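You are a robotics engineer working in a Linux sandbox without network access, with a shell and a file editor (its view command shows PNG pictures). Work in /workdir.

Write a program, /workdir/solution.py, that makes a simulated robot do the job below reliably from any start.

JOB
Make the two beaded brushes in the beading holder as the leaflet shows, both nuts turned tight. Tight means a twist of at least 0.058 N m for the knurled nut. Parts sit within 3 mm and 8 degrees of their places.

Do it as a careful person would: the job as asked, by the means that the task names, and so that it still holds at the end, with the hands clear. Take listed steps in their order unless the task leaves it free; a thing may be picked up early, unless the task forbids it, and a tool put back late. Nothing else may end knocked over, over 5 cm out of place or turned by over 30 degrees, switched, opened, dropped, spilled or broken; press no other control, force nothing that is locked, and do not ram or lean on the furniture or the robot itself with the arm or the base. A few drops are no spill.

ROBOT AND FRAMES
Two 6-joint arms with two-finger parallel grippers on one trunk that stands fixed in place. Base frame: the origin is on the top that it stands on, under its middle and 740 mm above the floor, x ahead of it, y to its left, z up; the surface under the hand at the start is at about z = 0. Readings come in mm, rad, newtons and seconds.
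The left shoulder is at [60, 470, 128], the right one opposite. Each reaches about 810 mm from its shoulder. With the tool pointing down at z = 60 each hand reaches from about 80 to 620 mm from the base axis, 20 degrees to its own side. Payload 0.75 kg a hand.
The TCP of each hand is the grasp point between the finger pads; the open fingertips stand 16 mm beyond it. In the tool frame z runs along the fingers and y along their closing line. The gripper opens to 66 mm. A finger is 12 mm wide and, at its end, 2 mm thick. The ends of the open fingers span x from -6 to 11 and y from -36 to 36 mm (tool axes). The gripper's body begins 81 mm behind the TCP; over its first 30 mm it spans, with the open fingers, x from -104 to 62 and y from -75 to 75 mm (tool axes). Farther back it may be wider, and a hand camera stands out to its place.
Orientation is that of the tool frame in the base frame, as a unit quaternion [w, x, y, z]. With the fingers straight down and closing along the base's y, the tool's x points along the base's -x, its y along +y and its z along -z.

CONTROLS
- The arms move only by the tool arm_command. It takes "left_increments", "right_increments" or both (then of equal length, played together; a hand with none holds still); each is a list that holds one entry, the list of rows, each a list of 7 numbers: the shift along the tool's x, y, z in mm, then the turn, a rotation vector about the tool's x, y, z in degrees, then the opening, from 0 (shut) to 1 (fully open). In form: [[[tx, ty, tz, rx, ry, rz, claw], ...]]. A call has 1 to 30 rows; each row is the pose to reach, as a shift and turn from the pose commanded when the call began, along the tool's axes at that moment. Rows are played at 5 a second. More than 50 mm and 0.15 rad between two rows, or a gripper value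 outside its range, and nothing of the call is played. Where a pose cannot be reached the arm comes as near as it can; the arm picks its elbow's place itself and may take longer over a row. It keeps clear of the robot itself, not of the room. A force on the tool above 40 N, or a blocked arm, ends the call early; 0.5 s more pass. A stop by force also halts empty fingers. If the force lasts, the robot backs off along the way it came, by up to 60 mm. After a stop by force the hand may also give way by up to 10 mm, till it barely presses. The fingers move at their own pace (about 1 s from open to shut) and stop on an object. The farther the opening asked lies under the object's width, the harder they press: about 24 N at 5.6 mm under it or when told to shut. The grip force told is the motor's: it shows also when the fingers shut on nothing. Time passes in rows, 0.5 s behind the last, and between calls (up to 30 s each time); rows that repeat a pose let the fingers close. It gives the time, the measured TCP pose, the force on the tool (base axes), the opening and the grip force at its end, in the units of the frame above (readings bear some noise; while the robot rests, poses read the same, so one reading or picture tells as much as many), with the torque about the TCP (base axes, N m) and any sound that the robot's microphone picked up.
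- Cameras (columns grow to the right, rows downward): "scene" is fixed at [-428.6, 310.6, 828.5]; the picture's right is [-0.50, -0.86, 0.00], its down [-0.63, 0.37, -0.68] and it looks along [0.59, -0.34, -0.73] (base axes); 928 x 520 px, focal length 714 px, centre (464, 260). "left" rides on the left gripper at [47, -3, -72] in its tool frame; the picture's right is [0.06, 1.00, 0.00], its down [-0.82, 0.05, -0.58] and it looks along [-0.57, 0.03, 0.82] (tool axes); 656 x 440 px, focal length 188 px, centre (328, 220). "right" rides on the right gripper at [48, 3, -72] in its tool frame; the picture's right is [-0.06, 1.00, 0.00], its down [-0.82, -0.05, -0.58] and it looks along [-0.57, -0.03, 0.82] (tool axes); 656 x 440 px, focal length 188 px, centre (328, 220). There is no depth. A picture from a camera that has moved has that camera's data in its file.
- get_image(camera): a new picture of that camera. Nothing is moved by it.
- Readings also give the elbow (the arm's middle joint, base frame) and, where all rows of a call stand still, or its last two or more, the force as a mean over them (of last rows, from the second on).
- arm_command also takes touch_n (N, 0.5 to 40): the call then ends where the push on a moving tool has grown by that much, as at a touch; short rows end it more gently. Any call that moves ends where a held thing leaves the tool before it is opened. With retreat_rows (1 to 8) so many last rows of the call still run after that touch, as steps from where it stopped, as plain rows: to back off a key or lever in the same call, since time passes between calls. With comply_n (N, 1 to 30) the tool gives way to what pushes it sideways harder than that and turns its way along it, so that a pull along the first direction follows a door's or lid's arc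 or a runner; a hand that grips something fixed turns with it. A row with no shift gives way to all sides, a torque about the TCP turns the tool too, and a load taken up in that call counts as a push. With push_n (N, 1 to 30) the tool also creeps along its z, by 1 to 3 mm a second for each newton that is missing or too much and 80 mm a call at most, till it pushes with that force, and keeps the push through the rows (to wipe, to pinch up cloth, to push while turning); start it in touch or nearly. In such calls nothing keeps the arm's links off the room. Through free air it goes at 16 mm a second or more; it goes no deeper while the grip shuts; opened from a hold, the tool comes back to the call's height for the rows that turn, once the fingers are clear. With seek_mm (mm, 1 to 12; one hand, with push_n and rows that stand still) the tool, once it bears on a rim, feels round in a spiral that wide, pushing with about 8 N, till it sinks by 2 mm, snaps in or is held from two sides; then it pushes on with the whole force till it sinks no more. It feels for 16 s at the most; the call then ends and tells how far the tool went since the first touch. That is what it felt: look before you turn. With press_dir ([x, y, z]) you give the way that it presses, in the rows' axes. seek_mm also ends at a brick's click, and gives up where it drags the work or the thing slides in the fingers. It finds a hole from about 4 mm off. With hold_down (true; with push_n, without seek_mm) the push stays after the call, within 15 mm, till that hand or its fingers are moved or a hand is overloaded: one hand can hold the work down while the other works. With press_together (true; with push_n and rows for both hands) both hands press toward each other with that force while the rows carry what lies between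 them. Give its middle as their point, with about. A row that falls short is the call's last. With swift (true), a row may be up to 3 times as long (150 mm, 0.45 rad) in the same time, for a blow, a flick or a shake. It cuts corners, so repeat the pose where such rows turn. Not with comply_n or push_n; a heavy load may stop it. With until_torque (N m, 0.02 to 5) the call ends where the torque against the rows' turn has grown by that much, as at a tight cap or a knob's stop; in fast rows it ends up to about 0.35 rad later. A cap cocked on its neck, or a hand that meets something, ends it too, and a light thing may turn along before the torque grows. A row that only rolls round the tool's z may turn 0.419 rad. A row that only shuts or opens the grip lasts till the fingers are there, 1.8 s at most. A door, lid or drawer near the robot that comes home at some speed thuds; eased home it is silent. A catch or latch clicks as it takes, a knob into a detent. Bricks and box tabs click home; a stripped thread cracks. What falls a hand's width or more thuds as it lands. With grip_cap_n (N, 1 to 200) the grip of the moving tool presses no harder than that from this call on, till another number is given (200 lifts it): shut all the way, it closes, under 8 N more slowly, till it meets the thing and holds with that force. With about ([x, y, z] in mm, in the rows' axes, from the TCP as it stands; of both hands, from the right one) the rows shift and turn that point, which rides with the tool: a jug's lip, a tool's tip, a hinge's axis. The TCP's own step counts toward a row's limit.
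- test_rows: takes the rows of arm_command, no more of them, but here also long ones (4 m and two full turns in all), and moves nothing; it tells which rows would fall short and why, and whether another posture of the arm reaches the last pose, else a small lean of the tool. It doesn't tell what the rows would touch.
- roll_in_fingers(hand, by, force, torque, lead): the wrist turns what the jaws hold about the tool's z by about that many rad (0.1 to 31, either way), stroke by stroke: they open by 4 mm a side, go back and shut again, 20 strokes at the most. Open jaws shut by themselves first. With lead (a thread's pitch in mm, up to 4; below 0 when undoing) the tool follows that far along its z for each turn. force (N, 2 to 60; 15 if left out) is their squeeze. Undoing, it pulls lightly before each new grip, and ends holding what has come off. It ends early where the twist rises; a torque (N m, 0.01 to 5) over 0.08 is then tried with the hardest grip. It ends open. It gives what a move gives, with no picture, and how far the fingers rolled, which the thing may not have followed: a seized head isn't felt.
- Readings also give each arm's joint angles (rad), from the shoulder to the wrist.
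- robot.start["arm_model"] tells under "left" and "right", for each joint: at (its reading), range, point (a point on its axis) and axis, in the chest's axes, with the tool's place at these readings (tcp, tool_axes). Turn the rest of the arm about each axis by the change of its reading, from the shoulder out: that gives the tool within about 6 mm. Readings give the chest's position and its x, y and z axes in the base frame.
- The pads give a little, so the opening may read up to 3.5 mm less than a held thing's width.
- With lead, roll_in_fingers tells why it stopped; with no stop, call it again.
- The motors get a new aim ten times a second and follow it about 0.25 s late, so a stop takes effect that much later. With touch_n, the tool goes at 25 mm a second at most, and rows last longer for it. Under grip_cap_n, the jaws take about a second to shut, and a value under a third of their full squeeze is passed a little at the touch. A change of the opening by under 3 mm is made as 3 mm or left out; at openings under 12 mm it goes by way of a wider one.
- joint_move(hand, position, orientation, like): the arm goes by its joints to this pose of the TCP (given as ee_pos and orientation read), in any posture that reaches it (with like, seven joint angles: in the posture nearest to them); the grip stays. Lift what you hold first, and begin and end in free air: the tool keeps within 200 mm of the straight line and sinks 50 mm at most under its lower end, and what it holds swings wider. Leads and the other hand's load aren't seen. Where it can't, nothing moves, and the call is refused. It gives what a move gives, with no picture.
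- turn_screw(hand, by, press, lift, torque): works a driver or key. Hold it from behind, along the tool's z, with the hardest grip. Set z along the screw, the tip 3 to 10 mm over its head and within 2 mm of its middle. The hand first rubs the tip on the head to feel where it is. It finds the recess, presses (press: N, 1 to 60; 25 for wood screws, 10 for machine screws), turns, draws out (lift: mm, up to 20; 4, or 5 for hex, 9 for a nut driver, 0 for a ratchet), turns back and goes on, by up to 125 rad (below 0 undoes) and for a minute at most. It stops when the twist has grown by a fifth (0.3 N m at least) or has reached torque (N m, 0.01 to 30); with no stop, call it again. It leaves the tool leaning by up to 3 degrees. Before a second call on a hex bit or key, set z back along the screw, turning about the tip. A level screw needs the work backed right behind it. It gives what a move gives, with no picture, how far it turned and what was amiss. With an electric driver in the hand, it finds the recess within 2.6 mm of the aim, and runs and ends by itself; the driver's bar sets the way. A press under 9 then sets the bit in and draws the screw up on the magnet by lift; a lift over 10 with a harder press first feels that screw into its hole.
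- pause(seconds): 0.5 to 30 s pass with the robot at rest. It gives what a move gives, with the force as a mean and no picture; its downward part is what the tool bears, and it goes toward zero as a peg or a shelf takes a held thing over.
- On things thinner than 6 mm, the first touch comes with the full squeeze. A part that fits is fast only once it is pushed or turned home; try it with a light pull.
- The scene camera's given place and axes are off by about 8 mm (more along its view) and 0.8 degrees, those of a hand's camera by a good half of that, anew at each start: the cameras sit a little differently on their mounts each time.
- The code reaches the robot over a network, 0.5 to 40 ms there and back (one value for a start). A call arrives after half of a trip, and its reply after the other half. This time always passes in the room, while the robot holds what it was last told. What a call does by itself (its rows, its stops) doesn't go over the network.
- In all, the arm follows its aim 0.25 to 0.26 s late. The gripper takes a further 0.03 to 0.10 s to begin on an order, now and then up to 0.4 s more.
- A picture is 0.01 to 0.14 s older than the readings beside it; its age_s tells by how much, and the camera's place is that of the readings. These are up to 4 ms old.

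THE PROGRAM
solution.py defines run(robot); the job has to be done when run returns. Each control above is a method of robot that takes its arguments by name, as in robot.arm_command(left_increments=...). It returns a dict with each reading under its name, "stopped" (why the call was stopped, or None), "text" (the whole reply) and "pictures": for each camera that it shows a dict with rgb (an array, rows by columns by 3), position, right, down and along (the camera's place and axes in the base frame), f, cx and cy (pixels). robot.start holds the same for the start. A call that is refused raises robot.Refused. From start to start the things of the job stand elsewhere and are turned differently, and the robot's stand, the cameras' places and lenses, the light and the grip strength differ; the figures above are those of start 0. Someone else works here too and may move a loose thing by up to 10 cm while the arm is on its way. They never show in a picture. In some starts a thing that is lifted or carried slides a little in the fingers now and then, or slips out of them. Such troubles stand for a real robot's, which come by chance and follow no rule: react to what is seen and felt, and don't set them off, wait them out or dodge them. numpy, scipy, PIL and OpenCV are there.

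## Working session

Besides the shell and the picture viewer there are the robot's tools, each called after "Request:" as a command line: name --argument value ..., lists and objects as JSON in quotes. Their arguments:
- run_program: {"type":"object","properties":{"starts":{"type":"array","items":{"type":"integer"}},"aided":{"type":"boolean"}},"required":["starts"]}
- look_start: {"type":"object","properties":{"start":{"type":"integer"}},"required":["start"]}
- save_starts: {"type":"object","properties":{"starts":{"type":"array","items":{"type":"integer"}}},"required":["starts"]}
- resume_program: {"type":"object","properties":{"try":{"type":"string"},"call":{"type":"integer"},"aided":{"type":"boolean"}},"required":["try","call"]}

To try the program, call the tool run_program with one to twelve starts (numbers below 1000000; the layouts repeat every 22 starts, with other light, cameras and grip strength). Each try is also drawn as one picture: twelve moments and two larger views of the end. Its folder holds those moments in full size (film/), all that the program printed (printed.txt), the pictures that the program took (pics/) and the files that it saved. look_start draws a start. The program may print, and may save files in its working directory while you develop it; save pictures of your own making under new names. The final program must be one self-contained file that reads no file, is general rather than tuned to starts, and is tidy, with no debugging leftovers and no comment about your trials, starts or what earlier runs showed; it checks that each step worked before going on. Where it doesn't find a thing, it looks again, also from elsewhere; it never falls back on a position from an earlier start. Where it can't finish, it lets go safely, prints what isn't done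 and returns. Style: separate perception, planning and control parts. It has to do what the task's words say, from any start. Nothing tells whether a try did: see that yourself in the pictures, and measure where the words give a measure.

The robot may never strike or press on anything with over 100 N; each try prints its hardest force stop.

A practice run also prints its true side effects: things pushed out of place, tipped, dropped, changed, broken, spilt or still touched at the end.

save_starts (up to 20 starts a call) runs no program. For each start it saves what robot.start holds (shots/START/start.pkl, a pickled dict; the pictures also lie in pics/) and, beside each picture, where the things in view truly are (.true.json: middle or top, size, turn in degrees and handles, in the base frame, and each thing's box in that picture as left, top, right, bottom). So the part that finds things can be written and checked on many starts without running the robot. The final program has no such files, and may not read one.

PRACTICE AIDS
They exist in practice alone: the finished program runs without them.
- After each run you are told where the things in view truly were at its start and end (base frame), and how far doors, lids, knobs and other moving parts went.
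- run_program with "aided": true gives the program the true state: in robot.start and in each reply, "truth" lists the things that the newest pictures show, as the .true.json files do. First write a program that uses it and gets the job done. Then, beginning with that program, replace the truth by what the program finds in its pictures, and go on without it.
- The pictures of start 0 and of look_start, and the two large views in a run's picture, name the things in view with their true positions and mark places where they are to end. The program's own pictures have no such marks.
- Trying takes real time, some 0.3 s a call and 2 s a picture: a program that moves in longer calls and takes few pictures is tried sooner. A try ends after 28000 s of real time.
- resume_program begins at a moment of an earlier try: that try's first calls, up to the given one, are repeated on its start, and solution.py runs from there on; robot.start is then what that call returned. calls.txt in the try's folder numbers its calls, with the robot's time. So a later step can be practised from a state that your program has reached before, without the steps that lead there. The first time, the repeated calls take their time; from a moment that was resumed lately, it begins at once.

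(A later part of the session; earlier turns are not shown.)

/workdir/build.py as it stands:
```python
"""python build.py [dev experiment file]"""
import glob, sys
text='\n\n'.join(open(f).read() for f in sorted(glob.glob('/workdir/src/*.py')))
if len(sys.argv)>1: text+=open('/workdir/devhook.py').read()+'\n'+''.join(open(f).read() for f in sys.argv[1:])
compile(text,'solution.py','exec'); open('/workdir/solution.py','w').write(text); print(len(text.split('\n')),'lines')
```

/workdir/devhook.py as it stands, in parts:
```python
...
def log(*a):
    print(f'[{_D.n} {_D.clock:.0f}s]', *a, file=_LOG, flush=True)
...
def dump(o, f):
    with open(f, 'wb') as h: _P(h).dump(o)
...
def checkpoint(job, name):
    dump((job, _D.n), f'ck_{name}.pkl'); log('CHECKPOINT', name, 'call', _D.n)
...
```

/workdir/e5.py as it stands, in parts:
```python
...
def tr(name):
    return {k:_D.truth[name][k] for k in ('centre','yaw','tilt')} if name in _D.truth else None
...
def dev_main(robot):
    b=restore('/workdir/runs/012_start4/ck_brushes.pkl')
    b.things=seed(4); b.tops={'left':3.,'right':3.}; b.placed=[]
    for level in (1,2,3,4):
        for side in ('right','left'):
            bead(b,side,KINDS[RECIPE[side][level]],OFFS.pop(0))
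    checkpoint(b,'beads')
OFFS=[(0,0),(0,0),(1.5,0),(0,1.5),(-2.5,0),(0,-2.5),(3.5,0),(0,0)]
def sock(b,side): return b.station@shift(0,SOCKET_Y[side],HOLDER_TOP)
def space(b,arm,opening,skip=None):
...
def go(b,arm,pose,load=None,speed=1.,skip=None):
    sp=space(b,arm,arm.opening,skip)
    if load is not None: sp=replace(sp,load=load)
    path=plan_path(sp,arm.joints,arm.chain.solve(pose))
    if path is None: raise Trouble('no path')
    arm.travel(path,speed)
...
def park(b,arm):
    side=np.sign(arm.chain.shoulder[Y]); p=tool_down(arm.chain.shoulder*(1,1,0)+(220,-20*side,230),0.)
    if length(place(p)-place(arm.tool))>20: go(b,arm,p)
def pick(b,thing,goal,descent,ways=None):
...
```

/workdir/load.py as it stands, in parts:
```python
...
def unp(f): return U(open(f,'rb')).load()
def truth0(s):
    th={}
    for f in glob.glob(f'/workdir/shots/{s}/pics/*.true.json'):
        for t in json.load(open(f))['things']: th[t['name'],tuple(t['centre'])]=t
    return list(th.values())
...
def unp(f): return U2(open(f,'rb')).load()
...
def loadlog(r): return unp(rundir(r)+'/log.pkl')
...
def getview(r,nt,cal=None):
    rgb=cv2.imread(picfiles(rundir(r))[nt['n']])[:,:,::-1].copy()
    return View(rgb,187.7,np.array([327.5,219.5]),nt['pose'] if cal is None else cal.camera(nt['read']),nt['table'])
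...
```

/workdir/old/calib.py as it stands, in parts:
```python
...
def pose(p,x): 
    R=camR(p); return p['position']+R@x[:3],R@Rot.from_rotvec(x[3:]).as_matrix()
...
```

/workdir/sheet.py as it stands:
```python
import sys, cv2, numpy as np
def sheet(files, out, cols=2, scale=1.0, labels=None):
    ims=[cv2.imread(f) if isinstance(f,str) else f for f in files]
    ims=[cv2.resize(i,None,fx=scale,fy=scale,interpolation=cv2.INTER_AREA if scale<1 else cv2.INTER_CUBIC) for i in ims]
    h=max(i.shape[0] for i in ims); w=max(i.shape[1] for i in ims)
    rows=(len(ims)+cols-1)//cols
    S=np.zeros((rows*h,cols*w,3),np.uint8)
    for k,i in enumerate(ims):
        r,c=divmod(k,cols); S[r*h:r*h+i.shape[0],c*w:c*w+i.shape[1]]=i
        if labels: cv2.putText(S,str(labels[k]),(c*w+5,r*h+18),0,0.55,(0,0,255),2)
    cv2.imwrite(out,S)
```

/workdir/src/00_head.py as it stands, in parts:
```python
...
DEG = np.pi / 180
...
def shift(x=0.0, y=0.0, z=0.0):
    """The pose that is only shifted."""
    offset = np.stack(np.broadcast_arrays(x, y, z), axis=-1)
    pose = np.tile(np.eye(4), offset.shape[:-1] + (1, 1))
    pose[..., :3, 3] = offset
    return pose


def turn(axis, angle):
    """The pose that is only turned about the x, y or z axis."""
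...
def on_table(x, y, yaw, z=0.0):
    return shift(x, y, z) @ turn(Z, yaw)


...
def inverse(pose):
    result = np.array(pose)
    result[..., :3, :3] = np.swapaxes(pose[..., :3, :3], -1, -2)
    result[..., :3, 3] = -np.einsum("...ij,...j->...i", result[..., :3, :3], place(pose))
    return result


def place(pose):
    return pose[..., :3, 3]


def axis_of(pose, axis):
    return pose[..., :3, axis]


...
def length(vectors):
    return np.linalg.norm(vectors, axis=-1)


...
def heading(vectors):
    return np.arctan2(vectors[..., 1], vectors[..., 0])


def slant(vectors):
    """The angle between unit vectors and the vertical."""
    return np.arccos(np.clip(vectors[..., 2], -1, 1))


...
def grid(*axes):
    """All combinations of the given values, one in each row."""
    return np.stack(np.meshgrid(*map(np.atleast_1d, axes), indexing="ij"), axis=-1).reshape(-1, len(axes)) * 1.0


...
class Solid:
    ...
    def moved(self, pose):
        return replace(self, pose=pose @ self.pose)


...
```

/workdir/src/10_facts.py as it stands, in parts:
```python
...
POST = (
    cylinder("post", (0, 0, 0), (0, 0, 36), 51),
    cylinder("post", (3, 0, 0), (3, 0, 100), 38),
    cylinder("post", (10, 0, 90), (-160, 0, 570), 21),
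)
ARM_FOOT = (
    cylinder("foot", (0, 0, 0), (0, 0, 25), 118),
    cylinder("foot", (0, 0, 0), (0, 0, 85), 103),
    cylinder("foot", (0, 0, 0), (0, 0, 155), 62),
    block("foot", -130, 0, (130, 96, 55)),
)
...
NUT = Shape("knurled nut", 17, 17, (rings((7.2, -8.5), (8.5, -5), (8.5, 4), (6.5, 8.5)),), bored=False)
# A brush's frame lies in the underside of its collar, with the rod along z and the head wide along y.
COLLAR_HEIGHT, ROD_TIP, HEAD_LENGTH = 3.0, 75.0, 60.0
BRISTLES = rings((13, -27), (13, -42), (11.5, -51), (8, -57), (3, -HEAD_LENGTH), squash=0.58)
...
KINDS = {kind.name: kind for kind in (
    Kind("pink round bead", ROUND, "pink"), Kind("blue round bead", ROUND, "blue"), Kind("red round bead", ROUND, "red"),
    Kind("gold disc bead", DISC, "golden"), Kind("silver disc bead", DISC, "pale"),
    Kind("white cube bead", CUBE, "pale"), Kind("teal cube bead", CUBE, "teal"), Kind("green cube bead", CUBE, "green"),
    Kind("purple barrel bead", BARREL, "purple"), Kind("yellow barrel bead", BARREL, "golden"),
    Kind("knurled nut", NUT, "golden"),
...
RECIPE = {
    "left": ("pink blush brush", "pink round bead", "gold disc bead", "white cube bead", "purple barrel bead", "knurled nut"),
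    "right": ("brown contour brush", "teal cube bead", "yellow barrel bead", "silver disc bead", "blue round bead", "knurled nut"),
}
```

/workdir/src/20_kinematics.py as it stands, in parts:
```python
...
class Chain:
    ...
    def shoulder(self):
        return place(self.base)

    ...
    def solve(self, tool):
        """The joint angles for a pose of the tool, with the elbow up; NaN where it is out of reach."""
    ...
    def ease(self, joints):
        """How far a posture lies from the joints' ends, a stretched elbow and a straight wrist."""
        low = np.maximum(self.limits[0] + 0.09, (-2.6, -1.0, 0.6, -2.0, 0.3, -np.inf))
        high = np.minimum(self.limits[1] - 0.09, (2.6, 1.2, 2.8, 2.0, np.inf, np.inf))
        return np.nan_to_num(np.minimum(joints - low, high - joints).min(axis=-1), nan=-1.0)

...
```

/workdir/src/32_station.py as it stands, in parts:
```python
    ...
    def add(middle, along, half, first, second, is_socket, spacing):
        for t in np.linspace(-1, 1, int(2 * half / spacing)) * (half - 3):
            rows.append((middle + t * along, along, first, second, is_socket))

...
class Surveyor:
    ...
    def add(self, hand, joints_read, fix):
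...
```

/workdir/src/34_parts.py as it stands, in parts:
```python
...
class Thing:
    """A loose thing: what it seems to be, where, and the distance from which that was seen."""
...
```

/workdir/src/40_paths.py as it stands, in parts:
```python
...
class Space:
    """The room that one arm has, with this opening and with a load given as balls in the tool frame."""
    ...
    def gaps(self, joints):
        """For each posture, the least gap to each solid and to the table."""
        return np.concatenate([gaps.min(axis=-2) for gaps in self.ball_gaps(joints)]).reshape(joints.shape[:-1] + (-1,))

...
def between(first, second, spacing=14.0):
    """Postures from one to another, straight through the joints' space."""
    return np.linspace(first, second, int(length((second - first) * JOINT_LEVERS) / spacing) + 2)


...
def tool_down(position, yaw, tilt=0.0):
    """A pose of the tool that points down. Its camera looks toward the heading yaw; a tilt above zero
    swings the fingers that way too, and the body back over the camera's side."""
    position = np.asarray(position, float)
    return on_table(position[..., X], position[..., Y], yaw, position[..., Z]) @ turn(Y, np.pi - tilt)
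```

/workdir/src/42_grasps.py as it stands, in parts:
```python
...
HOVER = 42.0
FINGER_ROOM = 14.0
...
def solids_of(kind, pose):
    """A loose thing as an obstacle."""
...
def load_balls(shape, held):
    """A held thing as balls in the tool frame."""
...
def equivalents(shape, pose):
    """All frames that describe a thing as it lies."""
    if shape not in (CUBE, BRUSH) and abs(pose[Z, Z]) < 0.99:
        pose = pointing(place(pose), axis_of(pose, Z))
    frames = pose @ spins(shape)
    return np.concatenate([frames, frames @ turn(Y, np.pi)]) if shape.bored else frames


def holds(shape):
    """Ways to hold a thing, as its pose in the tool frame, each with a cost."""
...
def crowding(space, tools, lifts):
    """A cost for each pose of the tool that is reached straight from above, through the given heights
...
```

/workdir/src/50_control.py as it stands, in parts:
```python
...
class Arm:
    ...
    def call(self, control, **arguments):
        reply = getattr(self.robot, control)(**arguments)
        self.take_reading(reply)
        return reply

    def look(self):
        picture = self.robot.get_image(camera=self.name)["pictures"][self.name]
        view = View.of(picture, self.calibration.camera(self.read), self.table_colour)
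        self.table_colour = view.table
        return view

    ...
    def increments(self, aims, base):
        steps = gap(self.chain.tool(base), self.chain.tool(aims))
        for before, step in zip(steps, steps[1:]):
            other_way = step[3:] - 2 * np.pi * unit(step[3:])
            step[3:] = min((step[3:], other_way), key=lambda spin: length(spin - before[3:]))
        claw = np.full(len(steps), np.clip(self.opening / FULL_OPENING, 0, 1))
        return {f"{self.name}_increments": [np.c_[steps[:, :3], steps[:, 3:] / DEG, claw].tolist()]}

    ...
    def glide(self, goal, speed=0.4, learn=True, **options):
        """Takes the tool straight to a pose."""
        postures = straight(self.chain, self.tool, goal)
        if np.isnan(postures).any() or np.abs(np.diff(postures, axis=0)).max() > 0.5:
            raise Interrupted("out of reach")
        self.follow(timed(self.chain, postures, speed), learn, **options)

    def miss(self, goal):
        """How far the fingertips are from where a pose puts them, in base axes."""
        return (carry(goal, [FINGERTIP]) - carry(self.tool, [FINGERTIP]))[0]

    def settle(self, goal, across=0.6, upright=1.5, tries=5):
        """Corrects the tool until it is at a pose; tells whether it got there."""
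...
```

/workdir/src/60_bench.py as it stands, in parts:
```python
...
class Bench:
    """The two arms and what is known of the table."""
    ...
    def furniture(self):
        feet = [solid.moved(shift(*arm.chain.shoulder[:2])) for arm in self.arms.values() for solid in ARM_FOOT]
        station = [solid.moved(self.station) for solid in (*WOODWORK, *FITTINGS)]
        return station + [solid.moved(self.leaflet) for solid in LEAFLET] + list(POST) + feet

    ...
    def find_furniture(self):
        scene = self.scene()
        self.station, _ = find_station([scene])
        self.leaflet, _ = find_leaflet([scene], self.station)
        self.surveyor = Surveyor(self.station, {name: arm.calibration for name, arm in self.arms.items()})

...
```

View /workdir/runs/013_start4/film.png

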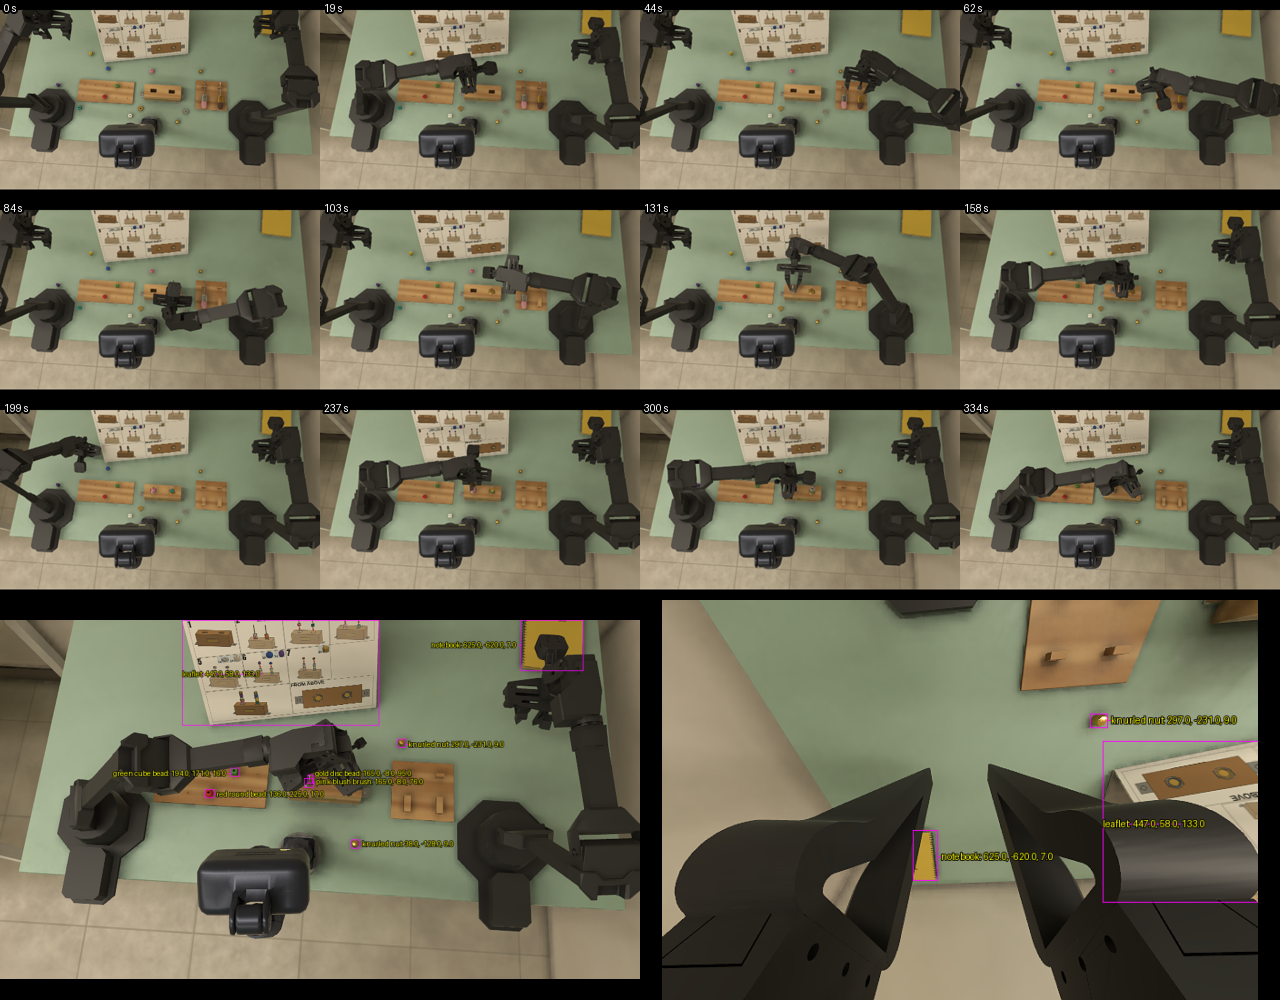

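```bash
cd /workdir && cat e3.py; cat t8.py; cat runs/011_start4/log.txt | cut -c1-220 | head -80
```

```text
def dev_main(robot):
    rng=np.random.default_rng(1)
    b=Bench(robot); b.find_furniture()
    L,R=b.arms['left'],b.arms['right']
    b.park(R); res=[]
    home=L.chain.solve(tool_down((200,230,250),-1.0)); b.go(L,home)
    feet=[s.moved(shift(60,470)) for s in ARM_FOOT]
    for mode,sol,N in (('post',list(POST),700),('foot',feet,350)):
      sp=Space(L.chain,sol,66.); k=0
      while k<N:
        if mode=='post': p=np.array([rng.uniform(-130,200),rng.uniform(-100,220),rng.choice([rng.uniform(20,60),rng.uniform(60,300)])])
        else: p=np.array([rng.uniform(-130,280),rng.uniform(250,600),rng.choice([rng.uniform(20,60),rng.uniform(60,200)])])
        T=tool_down(p,rng.uniform(-np.pi,np.pi),rng.choice([0,rng.uniform(-.7,.7)])); q=L.chain.solve(T)
        if L.chain.ease(q)<0: continue
        g=sp.gaps(q)[:-1].min()
        if not -5<g<70: continue
        path=plan_path(sp,L.joints,q,75.)
        if path is None: continue
        P=np.vstack([between(a,c,90.)[1:] for a,c in zip(path,path[1:])])
        if len(P)>30: continue
        try: o=robot.test_rows(**L.increments(P,L.aim))
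        except robot.Refused as e: log(e); continue
        res.append((mode,P,o['text'])); k+=1
    dump((L.chain,res),'out.pkl')
from load import *
from collections import defaultdict
kind=lambda n:'nut' if 'nut' in n else n.split()[0]
D=defaultdict(list)
for r in sys.argv[1:]:
    calls,notes=loadlog(r); b,_=unp(rundir(r)+'/ck_cal.pkl'); th={(t['name'],tuple(t['centre'])):t for c in calls for t in c[2].get('truth') or []}
    S0=on_table(*{'14':(135,-50,np.pi),'21':(115,-50,0)}.get(r,(165,-50,0))); C=b.station@inverse(S0)
    for a in [n for n in notes if n['kind']=='view'][3:]:
        v=getview(r,a); ch=chroma(v.colour); li=v.colour.mean(-1)
        P=[(kind(t['name']),carry(C,[t['centre']])[0],5) for t in th.values() if 'bead' in t['name'] or 'nut' in t['name']]
        P+=[(k,carry(b.station,[p])[0],rr) for k,p,rr in (('bristle pink',(-42,-197,26),6),('bristle brown',(-42,-273,26),6),('fer silver',(-14,-197,26),6),('fer gold',(-14,-273,26),6),('holder',(0,0,67),20),('board',(0,350,8),20),('rest',(20,-235,5),14))]
        for k,c,rr in P:
            u=v.project([c])[0]; d=place(v.pose)-c
            if v.shows(u,20) and slant(unit(d))<45*DEG and length(d)<300 and (u[1]<170 or abs(u[0]-328)<50):
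                px=u+grid(*[np.linspace(-1,1,7)]*2)*rr*187/length(d)*.8; c_=sample(v.colour,px); D[k].append(np.c_[chroma(c_),c_.mean(1)])
for k,A in D.items():
    A=np.array(A); M=np.median(A,1); A=A.reshape(-1,3); pc=lambda x:np.percentile(x,(5,50,95))
    print(f'{k:14s}',len(M),'hue',pc(wrap(heading(A)-np.median(heading(M)))/DEG+np.median(heading(M))/DEG).round(),'sat',pc(length(A[:,:2])),'light',pc(A[:,2]).round(),'| med hue',pc(heading(M)/DEG).round(),'sat',pc(length(M[:,:2])))
```

```bash
cd /workdir && cat > t10.py <<'E'
from load import *
import time
class R: pass
def mk(s):
    r=R(); r.start=pickle.load(open(f'/workdir/shots/{s}/start.pkl','rb')); b=Bench(r); T=truth0(s)
    br={t['name']:t for t in T}; a,c=np.array(br['pink blush brush']['centre']),np.array(br['brown contour brush']['centre'])
    yaw=heading(a-c)-np.pi/2; b.station=on_table(*a[:2],yaw)@shift(-7,197)
    l=br['leaflet']; b.leaflet=on_table(*l['centre'][:2],l['yaw']*DEG+np.pi/2)
    b.things=[Thing(KINDS[t['name']],on_table(*t['centre'][:2],t['yaw']*DEG,t['centre'][2]),t['tilt']) for t in T if t['name'] in KINDS and 'brush' not in t['name']]
    return b
def show(T): return f'{place(T).round(0)} y{heading(-axis_of(T,0))/DEG:.0f} s{180-slant(axis_of(T,2))/DEG:.0f}'
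if __name__=='__main__':
  for s in map(int,sys.argv[1:]) if sys.argv[1:] else range(22):
    b=mk(s); print(s,place(b.station).round(),place(b.leaflet).round(),round(heading(axis_of(b.leaflet,0))/DEG),len(b.things))
    for t in b.things:
        if t.kind.tint in('red','green'): continue
        res=[]
        for arm in b.arms.values():
            sp=Space(arm.chain,b.furniture()+[x for o in b.things if o is not t for x in solids_of(o.kind,o.pose)],t.kind.shape.width+FINGER_ROOM)
            best=(np.inf,'')
            for held,cost in holds(t.kind.shape):
                takes=equivalents(t.kind.shape,t.pose)@inverse(held); c=crowding(sp,takes,(0,14,HOVER))+cost
                if c.min()<best[0]: best=(round(c.min(),1),arm.name+' '+show(takes[np.argmin(c)]))
            res.append(best)
        if min(res)[0]>14 or t.distance: print('   ',t.kind.name,place(t.pose),t.distance,[f'{a} {c}' for a,c in res],'foot',round(min(length(place(t.pose)[:2]-a.chain.shoulder[:2]) for a in b.arms.values())),'post',round(length(place(t.pose)[:2])))
E
time python t10.py
```

```text
0 [165. -50.   0.] [ 402. -133.    0.] 13 11
    pink round bead [213. -39.   9.] 0 ['25.5 left [213. -39.  20.] y178 s22', '24.5 right [213. -39.  20.] y178 s22'] foot 457 post 217
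1 [165.  50.   0.] [459.  71.   0.] 7 11
2 [165.  50.   0.] [468.  42.   0.] -13 12
3 [165. -50.   0.] [451. -92.   0.] 11 12
    purple barrel bead [ 79. 334.   8.] 90 ['10.8 left [ 79. 327.  16.] y-88 s22', 'inf '] foot 137 post 343
4 [165. -50.   0.] [447.  58.   0.] 10 12
    purple barrel bead [183. 460.  10.] 0 ['inf ', 'inf '] foot 123 post 495
    teal cube bead [ 77. 339.   8.] 0 ['15.3 left [ 79. 331.  17.] y-75 s22', 'inf '] foot 132 post 348
5 [165. -50.   0.] [ 422. -174.    0.] -6 12
    white cube bead [240. 147.   8.] 90 ['0.1 left [244. 148.  18.] y13 s0', '22.4 right [240. 146.  20.] y103 s22'] foot 370 post 281Traceback (most recent call last):
  File "/workdir/t10.py", line 14, in <module>
    b=mk(s); print(s,place(b.station).round(),place(b.leaflet).round(),round(heading(axis_of(b.leaflet,0))/DEG),len(b.things))
  File "/workdir/t10.py", line 8, in mk
    l=br['leaflet']; b.leaflet=on_table(*l['centre'][:2],l['yaw']*DEG+np.pi/2)
      ~~^^^^^^^^^^^
KeyError: 'leaflet'

real	0m3.823s
user	0m6.784s
sys	0m0.629s
```

```bash
cd /workdir && python - <<'E'
s=open('t10.py').read()
s=s.replace("l=br['leaflet']; b.leaflet=on_table(*l['centre'][:2],l['yaw']*DEG+np.pi/2)","l=br.get('leaflet',{'centre':(450,0),'yaw':-90}); b.leaflet=on_table(*l['centre'][:2],l['yaw']*DEG+np.pi/2)")
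open('t10.py','w').write(s)
E
time python t10.py
```

```text
0 [165. -50.   0.] [ 402. -133.    0.] 13 11
    pink round bead [213. -39.   9.] 0 ['25.5 left [213. -39.  20.] y178 s22', '24.5 right [213. -39.  20.] y178 s22'] foot 457 post 217
1 [165.  50.   0.] [459.  71.   0.] 7 11
2 [165.  50.   0.] [468.  42.   0.] -13 12
3 [165. -50.   0.] [451. -92.   0.] 11 12
    purple barrel bead [ 79. 334.   8.] 90 ['10.8 left [ 79. 327.  16.] y-88 s22', 'inf '] foot 137 post 343
4 [165. -50.   0.] [447.  58.   0.] 10 12
    purple barrel bead [183. 460.  10.] 0 ['inf ', 'inf '] foot 123 post 495
    teal cube bead [ 77. 339.   8.] 0 ['15.3 left [ 79. 331.  17.] y-75 s22', 'inf '] foot 132 post 348
5 [165. -50.   0.] [ 422. -174.    0.] -6 12
    white cube bead [240. 147.   8.] 90 ['0.1 left [244. 148.  18.] y13 s0', '22.4 right [240. 146.  20.] y103 s22'] foot 370 post 281
6 [165. -50.   0.] [450.   0.   0.] 0 12
7 [165. -50.   0.] [ 450. -111.    0.] 20 12
    teal cube bead [331. 154.   8.] 0 ['19.9 left [331. 154.  20.] y-55 s22', 'inf '] foot 416 post 365
    silver disc bead [103.  94.  10.] 33 ['0.1 left [107.  96.  23.] y28 s0', '4.0 right [99. 94. 23.] y178 s0'] foot 378 post 139
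8 [165. -50.   0.] [ 452. -147.    0.] -5 12
    teal cube bead [91. 25.  8.] 0 ['inf ', 'inf '] foot 446 post 94
9 [165. -50.   0.] [ 436. -133.    0.] 3 11
    knurled nut [ 183. -439.    9.] 0 ['inf ', 'inf '] foot 127 post 476
10 [165. -50.   0.] [ 439. -135.    0.] 0 11
    silver disc bead [79. -5.  5.] 0 ['33.2 left [85. -2. 18.] y27 s12', '33.2 right [85. -2. 18.] y27 s12'] foot 465 post 79
11 [165. -50.   0.] [462. -50.   0.] -2 12
    blue round bead [99.  2.  9.] 0 ['inf ', 'inf '] foot 470 post 99
    knurled nut [ 37. -70.   9.] 0 ['30.1 left [ 39. -71.  19.] y-21 s12', '19.2 right [ 38. -74.  19.] y-81 s22'] foot 401 post 79
12 [165. -50.   0.] [439.  64.   0.] 7 12
13 [165.  50.   0.] [416. -58.   0.] 16 11
    silver disc bead [153. 383.  13.] 0 ['28.9 left [160. 377.  25.] y-37 s22', 'inf '] foot 127 post 412
14 [135. -50.   0.] [450.   0.   0.] 0 11
    gold disc bead [ 42. -73.   5.] 0 ['21.0 left [ 48. -76.  18.] y-30 s12', '17.6 right [ 48. -76.  18.] y-30 s12'] foot 397 post 84
    knurled nut [129. 357.   9.] 0 ['23.7 left [130. 355.  19.] y-62 s12', 'inf '] foot 132 post 380
15 [165. -50.   0.] [ 450. -108.    0.] -9 12
16 [165. -50.   0.] [450.   0.   0.] 0 12
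17 [165.   0.   0.] [470. -73.   0.] -7 12
18 [165.  50.   0.] [458. -56.   0.] 8 12
    white cube bead [ 97. -21.   8.] 0 ['inf ', 'inf '] foot 451 post 99
19 [165.  50.   0.] [416. -61.   0.] 2 12
20 [165. -50.   0.] [489. -45.   0.] 8 12
    white cube bead [ 87. -24.   8.] 0 ['22.5 left [ 93. -24.  18.] y3 s12', '22.5 right [ 93. -24.  18.] y3 s12'] foot 447 post 90
    blue round bead [253. 274.   9.] 180 ['0.0 left [257. 272.  19.] y-25 s0', 'inf '] foot 275 post 373
21 [115. -50.   0.] [433. -25.   0.] -11 12
    white cube bead [196. 138.   8.] 90 ['0.0 left [200. 138.  18.] y-2 s0', '8.8 right [196. 137.  20.] y88 s22'] foot 359 post 240
    purple barrel bead [69. 47. 10.] 180 ['33.5 left [68. 54. 18.] y101 s22', 'inf '] foot 423 post 83
    teal cube bead [143.  72.   8.] 90 ['5.6 left [146.  77.  18.] y59 s12', '14.5 right [145.  75.  18.] y59 s0'] foot 407 post 160
real	0m13.009s
user	0m23.653s
sys	0m2.029s
```

```bash
cd /workdir && cat > t11.py <<'E'
from t10 import *
for s,name in ((8,'teal'),(11,'blue'),(18,'white'),(10,'silver'),(21,'purple'),(0,'pink r'),(4,'purple'),(9,'knurled')):
    b=mk(s); t=min((t for t in b.things if t.kind.name.startswith(name)),key=lambda t:-abs(t.pose[1,3])); sh=t.kind.shape
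    print(s,t.kind.name,place(t.pose),round(heading(axis_of(t.pose,0))/DEG),[(o.kind.name[:8],place(o.pose)[:2]) for o in b.things if o is not t and length(place(o.pose)-place(t.pose))<70])
    G=grid(np.arange(0,360,7.5)*DEG,np.arange(-50,51,5)*DEG,np.array([0,-10,10,-20,20])*DEG)
    T=shift(*place(t.pose))@turn(Z,G[:,0])@turn(Y,np.pi-G[:,1])@turn(X,G[:,2])@shift(-4,0,-12)
    for arm in b.arms.values():
        sp=Space(arm.chain,b.furniture()+[x for o in b.things if o is not t for x in solids_of(o.kind,o.pose)],sh.width+10)
        q=arm.chain.solve(T); ok=arm.chain.ease(q)>0
        if not ok.any(): continue
        g=sp.gaps(q[ok]); names=[x.name for x in sp.solids]; g0=g[:,-1]; g=g[:,:-1]; m=np.where(g0>0,g.min(1),-99)
        for roll in (0,1):
            mm=np.where((G[ok,2]==0)|bool(roll),m,-99)
            for i in np.argsort(-mm)[:2]: print('    ',arm.name,(G[ok][i]/DEG).round(),round(m[i],1),[(names[k],round(float(g[i,k]))) for k in np.argsort(g[i])[:3]])
E
python t11.py
```

```text
8 teal cube bead [91. 25.  8.] -138 []
     left [352. -10.   0.] 9.9 [('holder', 10), ('post', 12), ('post', 25)]
     left [345.  -5.   0.] 7.9 [('post', 8), ('holder', 9), ('post', 20)]
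     left [345.   0.  10.] 16.1 [('post', 16), ('holder', 17), ('post', 21)]
     left [345.  -5.  10.] 14.2 [('holder', 14), ('post', 21), ('post', 24)]
     right [352. -10.   0.] 9.9 [('holder', 10), ('post', 12), ('post', 25)]
     right [345.  -5.   0.] 7.9 [('post', 8), ('holder', 9), ('post', 20)]
     right [345.   0.  10.] 16.1 [('post', 16), ('holder', 17), ('post', 21)]
     right [345.  -5.  10.] 14.2 [('holder', 14), ('post', 21), ('post', 24)]
11 blue round bead [99.  2.  9.] 97 []
     left [ 0. -5.  0.] 3.0 [('holder', 3), ('post', 4), ('post', 16)]
     left [352.  -5.   0.] -1.0 [('holder', -1), ('post', 5), ('post', 17)]
     left [ 0. -5.  0.] 3.0 [('holder', 3), ('post', 4), ('post', 16)]
     left [  0.  -5. -10.] 2.6 [('holder', 3), ('post', 5), ('post', 17)]
     right [ 0. -5.  0.] 3.0 [('holder', 3), ('post', 4), ('post', 16)]
     right [ 7. -5.  0.] -1.0 [('holder', -1), ('post', 5), ('post', 16)]
     right [ 0. -5.  0.] 3.0 [('holder', 3), ('post', 4), ('post', 16)]
     right [  0.  -5. -10.] 2.6 [('holder', 3), ('post', 5), ('post', 17)]
18 white cube bead [ 97. -21.   8.] -37 []
     left [ 7. -5.  0.] 6.3 [('holder', 6), ('post', 8), ('post', 20)]
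     left [22.  5.  0.] 5.2 [('post', 5), ('holder', 6), ('post', 17)]
     left [ 15.   5. -10.] 13.4 [('post', 13), ('holder', 14), ('post', 22)]
     left [  7.   0. -10.] 11.2 [('post', 11), ('holder', 12), ('post', 24)]
     right [ 7. -5.  0.] 6.3 [('holder', 6), ('post', 8), ('post', 20)]
     right [22.  5.  0.] 5.2 [('post', 5), ('holder', 6), ('post', 17)]
     right [ 15.   5. -10.] 13.4 [('post', 13), ('holder', 14), ('post', 22)]
     right [  7.   0. -10.] 11.2 [('post', 11), ('holder', 12), ('post', 24)]
10 silver disc bead [79. -5.  5.] -153 []
     left [ 38. -10.   0.] 3.7 [('post', 4), ('post', 4), ('holder', 4)]
     left [315. -10.   0.] 2.9 [('holder', 3), ('post', 4), ('post', 4)]
     left [ 38. -10.   0.] 3.7 [('post', 4), ('post', 4), ('holder', 4)]
     left [315. -10.   0.] 2.9 [('holder', 3), ('post', 4), ('post', 4)]
     right [ 38. -10.   0.] 3.7 [('post', 4), ('post', 4), ('holder', 4)]
     right [315. -10.   0.] 2.9 [('holder', 3), ('post', 4), ('post', 4)]
     right [ 38. -10.   0.] 3.7 [('post', 4), ('post', 4), ('holder', 4)]
     right [315. -10.   0.] 2.9 [('holder', 3), ('post', 4), ('post', 4)]
21 purple barrel bead [69. 47. 10.] 71 []
     left [112. -45.   0.] 8.6 [('post', 9), ('board', 9), ('holder', 12)]
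     left [112. -40.   0.] 7.6 [('post', 8), ('holder', 11), ('board', 12)]
     left [128. -15. -20.] 13.2 [('board', 13), ('holder', 14), ('post', 14)]
     left [135. -15. -20.] 11.5 [('post', 12), ('post', 12), ('board', 12)]
     right [ 98. -15.   0.] 3.1 [('post', 3), ('holder', 5), ('post', 6)]
     right [ 90. -15.   0.] 1.6 [('holder', 2), ('post', 8), ('post', 11)]
     right [300.  10.  20.] 10.7 [('holder', 11), ('bracket', 13), ('post', 14)]
     right [112. -10. -20.] 10.3 [('holder', 10), ('bracket', 13), ('post', 14)]
0 pink round bead [213. -39.   9.] -92 []
     left [180.  20.   0.] 8.6 [('holder', 9), ('leaflet', 12), ('leaflet', 26)]
     left [172.  25.   0.] 6.1 [('leaflet', 6), ('holder', 8), ('leaflet', 23)]
     left [180.  20.   0.] 8.6 [('holder', 9), ('leaflet', 12), ('leaflet', 26)]
     left [172.  20. -10.] 7.3 [('holder', 7), ('leaflet', 9), ('leaflet', 24)]
     right [180.  20.   0.] 8.6 [('holder', 9), ('leaflet', 12), ('leaflet', 26)]
     right [172.  25.   0.] 6.1 [('leaflet', 6), ('holder', 8), ('leaflet', 23)]
     right [180.  20.   0.] 8.6 [('holder', 9), ('leaflet', 12), ('leaflet', 26)]
     right [188.  20.  10.] 7.3 [('holder', 7), ('leaflet', 12), ('leaflet', 26)]
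4 purple barrel bead [183. 460.  10.] -50 []
     left [352. -10.   0.] -1.0 [('foot', -1), ('foot', 7), ('foot', 15)]
     left [352. -45.   0.] -1.2 [('foot', -1), ('foot', 14), ('foot', 55)]
     left [180.  25.  10.] -0.0 [('foot', 0), ('foot', 6), ('foot', 15)]
     left [180.  30.  10.] -0.1 [('foot', 0), ('foot', 15), ('foot', 19)]
9 knurled nut [ 183. -439.    9.] -62 []
     right [ 15. -45.   0.] 2.8 [('foot', 3), ('foot', 18), ('leaflet', 26)]
     right [ 15. -15.   0.] 2.8 [('foot', 3), ('foot', 12), ('foot', 27)]
     right [188.  35. -10.] 3.2 [('foot', 3), ('foot', 18), ('notch', 35)]
     right [188.  30. -10.] 3.0 [('foot', 3), ('foot', 18), ('foot', 22)]
```

```bash
cd /workdir && cat > e6.py <<'E'
def dev_main(robot):
    b=Bench(robot); b.find_furniture()
    L,R=b.arms['left'],b.arms['right']
    b.park(R); res=[]
    def probe(T,tag):
        q=L.chain.solve(shift(z=np.array([110,42,20,10,0.]))@T)
        if (L.chain.ease(q)<0).any(): return
        P=np.vstack([between(L.joints,q[0],90.)[1:],q[1:]])
        if len(P)>30: return
        try: o=robot.test_rows(**L.increments(P,L.aim))
        except robot.Refused as e: log(e); return
        res.append((tag,q[-1],len(P),o['text']))
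    b.go(L,L.chain.solve(tool_down((300,440,180),0.)))
    for r in (112,118,123,130):
        for yaw,tilt in grid((0,30,-30,60,90,120,150,180),(-45,-30,-15,0,15,30,45)):
            probe(shift(60+r,460,10)@turn(Z,yaw*DEG)@turn(Y,np.pi-tilt*DEG)@shift(-4,0,-10),('foot',r,yaw,tilt))
    L.opening=31.
    b.go(L,L.chain.solve(tool_down((300,440,181),0.)))
    for r in (112,118,123,130):
        for yaw,tilt in grid((0,30,-30,60,90,120,150,180),(-45,-30,-15,0,15,30,45)):
            probe(shift(60+r,460,10)@turn(Z,yaw*DEG)@turn(Y,np.pi-tilt*DEG)@shift(-4,0,-10),('foot31',r,yaw,tilt))
    b.go(L,L.chain.solve(tool_down((170,60,220),0.)))
    for r in (79,89,99):
        for yaw,tilt in grid((0,15,-15,30,-30,45,-45,60,90),(-15,-10,-5,0,5,10)):
            probe(shift(r,0,9)@turn(Z,yaw*DEG)@turn(Y,np.pi-tilt*DEG)@shift(-4,0,-10),('post',r,yaw,tilt))
    dump((L.chain,res),'out.pkl')
E
python build.py e6.py
```

```text
1561 lines
```

Request:
run_program --starts '[4]'

```text
start 4: the program ran to its end; ended at 13 s after 323 calls; force stops 0; side effects: none; picture: runs/014_start4/film.png
truly, at the start (base frame, mm): pink blush brush middle [172.0, -247.0, 26.0], turned -90.0 degrees; pink round bead middle [283.0, 10.0, 9.0], turned -121.0 degrees; gold disc bead middle [91.0, 50.0, 5.0], turned 17.0 degrees; white cube bead middle [52.0, 95.0, 8.0], turned 8.0 degrees; purple barrel bead middle [183.0, 460.0, 10.0], turned -50.0 degrees; brown contour brush middle [172.0, -323.0, 26.0], turned -90.0 degrees; teal cube bead middle [77.0, 339.0, 8.0], turned 15.0 degrees; yellow barrel bead middle [357.0, 323.0, 10.0], turned -167.0 degrees; silver disc bead middle [89.0, -165.0, 5.0], turned -179.0 degrees; blue round bead middle [283.0, 228.0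, 9.0], turned 132.0 degrees; knurled nut middle [38.0, -128.0, 9.0], turned -166.0 degrees; knurled nut middle [297.0, -231.0, 9.0], turned 19.0 degrees; notebook middle [625.0, -620.0, 7.0], turned -95.0 degrees; red round bead middle [136.0, 225.0, 17.0], turned -90.0 degrees; green cube bead middle [194.0, 171.0, 16.0], turned -90.0 degrees; leaflet middle [447.0, 58.0, 133.0], turned -80.0 degrees
truly, at the end (base frame, mm): pink blush brush middle [172.0, -247.0, 26.0], turned -90.0 degrees; pink round bead middle [283.0, 10.0, 9.0], turned -121.0 degrees; gold disc bead middle [91.0, 50.0, 5.0], turned 17.0 degrees; white cube bead middle [52.0, 95.0, 8.0], turned 8.0 degrees; purple barrel bead middle [183.0, 460.0, 10.0], turned -50.0 degrees; brown contour brush middle [172.0, -323.0, 26.0], turned -90.0 degrees; teal cube bead middle [77.0, 339.0, 8.0], turned 15.0 degrees; yellow barrel bead middle [357.0, 323.0, 10.0], turned -167.0 degrees; silver disc bead middle [89.0, -165.0, 5.0], turned -179.0 degrees; blue round bead middle [283.0, 228.0, 9.0], turned 132.0 degrees; knurled nut middle [38.0, -128.0, 9.0], turned -166.0 degrees; knurled nut middle [297.0, -231.0, 9.0], turned 19.0 degrees; green cube bead middle [194.0, 171.0, 16.0], turned -90.0 degrees; red round bead middle [136.0, 225.0, 17.0], turned -90.0 degrees; leaflet middle [447.0, 58.0, 133.0], turned -80.0 degrees; notebook middle [625.0, -620.0, 7.0], turned -95.0 degrees
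calls 323 clock 12 real 33
```

```bash
cd /workdir && python - <<'E'
from load import *
from collections import defaultdict
ch,res=unp('runs/014_start4/out.pkl')
D=defaultdict(dict); txt=set()
feet=[s.moved(shift(60,470)) for s in ARM_FOOT]
for tag,q,n,text in res:
    sp=Space(ch,feet if 'foot' in tag[0] else list(POST),66. if tag[0]=='foot' else 31.)
    D[tag[:2]][tag[2:]]=('X' if 'fall short' in text else '.',sp.gaps(q)[:-1].min()); txt.add(text[:200])
for k,d in D.items():
    print(k); yaws=sorted({a for a,b in d}); tl=sorted({b for a,b in d}); print('     ',*[f'{t:5.0f}' for t in tl])
    for y in yaws: print(f'{y:5.0f}',*[(f'{d[y,t][0]}{d[y,t][1]:4.0f}' if (y,t) in d else '     ') for t in tl])
for t in list(txt)[:6]: print(t)
E
```

```text
('foot', 112)
        -45   -30   -15    15    30    45
  -30 X -14 X -15 X -13                  
    0 X -11 X -10 X -10                  
   30 X -14 X -15 X -21                  
   60 X -26 X -33 X -38                  
   90 X -45 X -45             X -44 X -41
  120                   X -36 X -28 X -22
  150                   X -28            
('foot', 118)
        -45   -30   -15    15    30    45
  -30 X -14 X -15 X -13                  
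    0 X  -5 X  -5 X  -5                  
   30 X -14 X -15 X -15                  
   60 X -20 X -27 X -33                  
   90 X -40 X -42             X -38 X -37
  120                   X -31 X -22 X -16
  150                   X -23            
('foot', 123)
        -45   -30   -15    15    30    45
  -30 X -12 X -12 X -12                  
    0 .  -1 .  -0 .   0                  
   30 X -14 X -15 X -13                  
   60 X -16 X -23 X -32                  
   90 X -38 X -38       X -35 X -33 X -32
  120                   X -29 X -18 X -14
  150                   X -18            
('foot', 130)
        -45   -30   -15     0    15    30    45
  -30 X  -6 X  -6 X  -6 X -10                  
    0 .   6 .   6 .   7 X   2                  
   30 X -11 X -10 X -11 X -17                  
   60 X -16 X -16 X -25                        
   90 X -31 X -33 X -33       X -31 X -30 X -26
  120                         X -23 X -15 X -14
  150                         X -11            
('foot31', 112)
        -45   -30   -15    15    30    45
  -30 X -14 X -15 X -13                  
    0 X -12 X -12 X -13                  
   30 X -14 X -15 X -16                  
   60 X -16 X -21 X -29                  
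   90 X -32 X -34             X -31 X -27
  120                   X -28 X -17 X -14
  150                   X -28            
('foot31', 118)
        -45   -30   -15    15    30    45
  -30 X -12 X -12 X -13                  
    0 X  -8 .  -8 X  -7                  
   30 X -14 X -15 X -13                  
   60 X -15 X -15 X -23                  
   90 X -30 X -28             X -25 X -21
  120                   X -22 X -15 X -14
  150                   X -23            
('foot31', 123)
        -45   -30   -15    15    30    45
  -30 X  -9 X  -9 X  -8                  
    0 .  -3 .  -3 .  -2                  
   30 X -11 X -10 X -11                  
   60 X -14 X -15 X -18                  
   90 X -30 X -23       X -22 X -20 X -17
  120                   X -17 X -14 X -14
  150                   X -18            
('foot31', 130)
        -45   -30   -15     0    15    30    45
  -30 .  -2 .  -2 X  -2 X  -8                  
    0 .   4 .   4 .   5 X   2                  
   30 .  -4 .  -4 X  -5 X -11                  
   60 X  -8 X  -9 X -11                        
   90 X -27 X -21 X -16       X -15 X -13 X -17
  120                         X -11 X  -8 X  -7
  150                         X -11            
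('post', 79)
        -15   -10    -5     0     5    10
  -45 .   6 X   4 X   1 X  -7 X -12 X -14
  -30 .   7 .   0 .  -6 . -12 X -15 X -17
  -15 .   5 .  -3 . -10 X -14 X -18 X -24
    0 .   4 .  -4 . -10 X -14 X -20 X -24
   15 .   5 .  -3 . -10 X -14 X -18 X -24
   30 .   7 .   0 .  -6 . -12 X -15 X -17
   45 .   6 .   4 X   1 X  -7 X -12 X -14
   60 X   1 X  -6 X -11 X -11 X -18 X -26
('post', 89)
        -15   -10    -5     0     5    10
  -45 .  14 .  12 .   7 .  -1 X  -9 X -14
  -30 .  16 .   9 .   2 .  -4 .  -8 . -10
  -15 .  13 .   5 .  -3 . -12 X -18 X -24
    0 .  12 .   3 .  -5 . -14 X -18 X -24
   15 .  13 .   5 .  -3 . -12 . -18 X -24
   30 .  16 .   9 .   2 .  -4 .  -8 . -10
   45 .  14 .  12 .   7 .  -1 .  -9 X -14
   60 .   7 .  -1 .  -8 X -11 X -12 X -19
('post', 99)
        -15   -10    -5     0     5    10
  -45 .  23 .  20 .  14 .   6 .  -2 . -11
  -30 .  25 .  18 .  11 .   5 .   1 .  -3
  -15 .  23 .  14 .   6 .  -3 . -10 X -16
    0 .  22 .  13 .   4 .  -6 . -14 X -22
   15 .  23 .  14 .   6 .  -3 . -10 X -16
   30 .  25 .  18 .  11 .   5 .   1 .  -3
   45 .  23 .  20 .  14 .   6 .  -2 . -11
   60 .  14 .   6 .  -1 .  -8 . -12 X -14
left hand would fall short: row 6 (row 6: the arm would meet the robot's body; short by 4.0 mm and 0.0 rad; no clear posture reaches the last pose from here; it does with the tool turned by [-0.227, 0
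left hand would fall short: row 8, 9, 10, 11 (row 8: the arm would meet the robot's body; short by 37.0 mm and 0.0 rad; no clear posture reaches the last pose from here)
left hand would fall short: row 6, 7 (row 6: the arm would meet the robot's body; short by 7.0 mm and 0.0 rad; no clear posture reaches the last pose from here; it does with the tool turned by [-0.122
left hand would fall short: row 6 (row 6: the arm would meet the robot's body; short by 6.0 mm and 0.0 rad; no clear posture reaches the last pose from here; it does with the tool turned by [-0.244, 0
left hand would fall short: row 8, 9, 10, 11 (row 8: the arm would meet the robot's body; short by 40.0 mm and 0.0 rad; no clear posture reaches the last pose from here)
left hand would fall short: row 4, 5, 6, 7 (row 4: the arm would meet the robot's body; short by 40.0 mm and 0.0 rad; no clear posture reaches the last pose from here)
```

```bash
cd /workdir && python - <<'E'
s=open('src/10_facts.py').read()
s=s.replace('(0, 0, 25), 118)','(0, 0, 25), 110)').replace('(0, 0, 85), 103)','(0, 0, 85), 98)')
s=s.replace('COLLAR_HEIGHT, ROD_TIP, HEAD_LENGTH = 3.0, 75.0, 60.0','COLLAR_HEIGHT, ROD_TIP, HEAD_LENGTH = 4.2, 76.0, 59.0')
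open('src/10_facts.py','w').write(s)
s=open('e5.py').read()
s=s.replace("{'left':3.,'right':3.}","{'left':4.2,'right':4.2}").replace("OFFS=[(0,0),(0,0),(1.5,0),(0,1.5),(-2.5,0),(0,-2.5),(3.5,0),(0,0)]","OFFS=[(0,0)]*8")
s=s.replace("    checkpoint(b,'beads')\n","    checkpoint(b,'beads')\n    nut(b,'right')\n")
s+='''
def nut(b,side):
    kind=KINDS['knurled nut']; shape=NUT; thing=[t for t in b.things if t.kind is kind][-1]
    goal=sock(b,side)@shift(z=ROD_TIP+shape.height/2)
    A,t,held=pick(b,thing,goal,30,[(shift(0,0,11)@turn(Y,np.pi),0)])
    put=t.put@t.held@inverse(held)
    go(b,A,shift(z=20)@put,load_balls(shape,held),.9); A.look()
    p=shift(z=4)@put; A.glide(p,.2); log('miss',A.miss(p),A.settle(p),A.miss(p)); A.look(); log(tr(kind.name))
    b.A=A; b.put=put; checkpoint(b,'nut')
    for z in (0,-2,-4,-6):
        p=shift(z=z)@put; A.glide(p,.1,learn=False); A.look(); log(z,'probe',A.miss(p),A.reply[A.name+'_wrist_force'],tr(kind.name))
    for k in range(4):
        o=A.call('roll_in_fingers',hand=A.name,by=20.,lead=.7,force=15,torque=.07); A.look(); log('roll',A.miss(put),A.read,A.width,A.reply[A.name+'_moment'],tr(kind.name),tr(RECIPE[side][0]),[tr(n) for n in RECIPE[side][1:5]])
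'''
open('e5.py','w').write(s)
E
python build.py e5.py
```

```text
1623 lines
```

Request:
resume_program --try "012_start4" --call 102 --aided true

```text
start 4: the program ran to its end; ended at 247 s after 95 calls; force stops 1, the hardest at 47 N; side effects: none; picture: runs/015_start4/film.png
truly, at the start (base frame, mm): pink blush brush middle [172.0, -247.0, 26.0], turned -90.0 degrees; pink round bead middle [283.0, 10.0, 9.0], turned -121.0 degrees; gold disc bead middle [91.0, 50.0, 5.0], turned 17.0 degrees; white cube bead middle [52.0, 95.0, 8.0], turned 8.0 degrees; purple barrel bead middle [183.0, 460.0, 10.0], turned -50.0 degrees; brown contour brush middle [172.0, -323.0, 26.0], turned -90.0 degrees; teal cube bead middle [77.0, 339.0, 8.0], turned 15.0 degrees; yellow barrel bead middle [357.0, 323.0, 10.0], turned -167.0 degrees; silver disc bead middle [89.0, -165.0, 5.0], turned -179.0 degrees; blue round bead middle [283.0, 228.0, 9.0], turned 132.0 degrees; knurled nut middle [38.0, -128.0, 9.0], turned -166.0 degrees; knurled nut middle [297.0, -231.0, 9.0], turned 19.0 degrees; notebook middle [625.0, -620.0, 7.0], turned -95.0 degrees; red round bead middle [136.0, 225.0, 17.0], turned -90.0 degrees; green cube bead middle [194.0, 171.0, 16.0], turned -90.0 degrees; leaflet middle [447.0, 58.0, 133.0], turned -80.0 degrees
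truly, at the end (base frame, mm): pink blush brush middle [165.0, -9.0, 76.0], turned 91.0 degrees; pink round bead middle [165.0, -8.0, 81.0], turned -136.0 degrees; gold disc bead middle [107.0, -18.0, 5.0], turned 18.0 degrees; white cube bead middle [52.0, 95.0, 8.0], turned 8.0 degrees; brown contour brush middle [165.0, -91.0, 76.0], turned -86.0 degrees; teal cube bead middle [165.0, -92.0, 80.0], turned -179.0 degrees; yellow barrel bead middle [164.0, -92.0, 98.0], turned 144.0 degrees; silver disc bead middle [89.0, -165.0, 5.0], turned -179.0 degrees; blue round bead middle [283.0, 228.0, 9.0], turned 132.0 degrees; knurled nut middle [38.0, -128.0, 9.0], turned -166.0 degrees; knurled nut middle [297.0, -231.0, 9.0], turned 19.0 degrees; green cube bead middle [194.0, 171.0, 16.0], turned -90.0 degrees; red round bead middle [136.0, 225.0, 17.0], turned -90.0 degrees; leaflet middle [447.0, 58.0, 133.0], turned -80.0 degrees; notebook middle [625.0, -620.0, 7.0], turned -95.0 degrees
 in glide
    self.follow(timed(self.chain, postures, speed), learn, **options)
    ~~~~~~~~~~~^^^^^^^^^^^^^^^^^^^^^^^^^^^^^^^^^^^^^^^^^^^^^^^^^^^^^^
  File "solution.py", line 1520, in g
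    r = f(*a, **k); after(r, *a, **k); return r
  File "solution.py", line 1343, in follow
    self.send(wanted + self.lead(wanted, np.array(ways)), **options)
    ~~~~~~~~~^^^^^^^^^^^^^^^^^^^^^^^^^^^^^^^^^^^^^^^^^^^^^^^^^^^^^^^
  File "solution.py", line 1324, in send
    raise Interrupted(reply["stopped"] or "out of reach")
<run_path>.Interrupted: stopped in row 7 (left hand): the force on the tool passed its limit at 47 N (the readings are from after the stop); the commanded pose is now the measured one

calls 197 clock 247 real 112
```

```bash
cd /workdir && grep -n -A14 "gold disc" runs/015_start4/log.txt | cut -c1-260 | head -40; cat > t9.py <<'E'
from load import *
r=sys.argv[1]; calls,notes=loadlog(r); want=list(map(int,sys.argv[2:]))
V=[n for n in notes if n['kind']=='view']
print([n['n'] for n in V])
ims=[]
for n in V:
    if n['n'] in want or (want[0]<0 and n['n'] in [x['n'] for x in V[want[0]:]]):
        v=getview(r,n); ims.append(v.rgb[:,:,::-1].copy()); cv2.putText(ims[-1],str(n['n']),(10,30),0,1,(255,255,255),2)
sheet(ims,'v/a.png',3 if len(ims)>4 else 2)
E
python t9.py 015_start4 -6
```

```text
34:[171 217s] ===== left gold disc bead (0, 0)
35-[171 217s] [(np.float64(14.5), 'left', '[94.9 49.1 17.8] yaw -13 slant 0', '[171.1  -8.7 107.6] yaw -0 slant 0'), (np.float64(14.5), 'right', '[94.9 49.1 17.8] yaw -13 slant 0', '[170.6 -10.7 107.6] yaw -30 slant 0')]
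36-[174 226s] fit [0. 0. 0. 0. 0. 0.] 0.0 -1.0
37-[177 230s] miss [ 0.57 -1.39  1.26] True [ 0.22  0.81 -0.54]
38-[179 231s] width 0.0 26.0 held [ 3.97  0.   13.33]
39-[181 232s] held [ 1.52  0.83  4.55 -0.12  0.38  0.  ] 0.0 1.0 0.0
40-[187 239s] miss [-0.66  0.17  0.61] True [-0.53  0.18 -1.31]
41-[188 239s] held [ 0.83  0.46  5.08 -0.07  4.73  0.02] 0.07483215166851187 1.0 0.0 {'centre': [107.0, -18.0, 5.0], 'yaw': 18.0, 'tilt': 0}
42-[190 240s] probe [-0.56  0.64 -6.27] [0.9, -4.3, 16.3] {'centre': [107.0, -18.0, 5.0], 'yaw': 18.0, 'tilt': 0} {'centre': [165.0, -8.0, 76.0], 'yaw': 91.0, 'tilt': 1}
43-[190 240s] BLOCKED
44-[196 245s] probe [-0.36  1.17 -6.42] [1.9, -5.8, 17.4] {'centre': [107.0, -18.0, 5.0], 'yaw': 18.0, 'tilt': 0}
45-[197 247s] STOPPED arm_command stopped in row 7 (left hand): the force on the tool passed its limit at 47 N (the readings are from after the stop); the commanded pose is now the measured one
46-[197 247s] TEXT arm_command stops so far: 1, the hardest at 47 N
47-[197 247s] TEXT arm_command stopped in row 7 (left hand): the force on the tool passed its limit at 47 N (the readings are from after the stop); the commanded pose is now the measured one
48-Traceback (most recent call last):
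[105, 108, 111, 114, 116, 118, 120, 123, 126, 131, 134, 136, 138, 140, 142, 145, 147, 155, 158, 160, 164, 166, 168, 171, 174, 178, 181, 183, 188, 190, 196]
```

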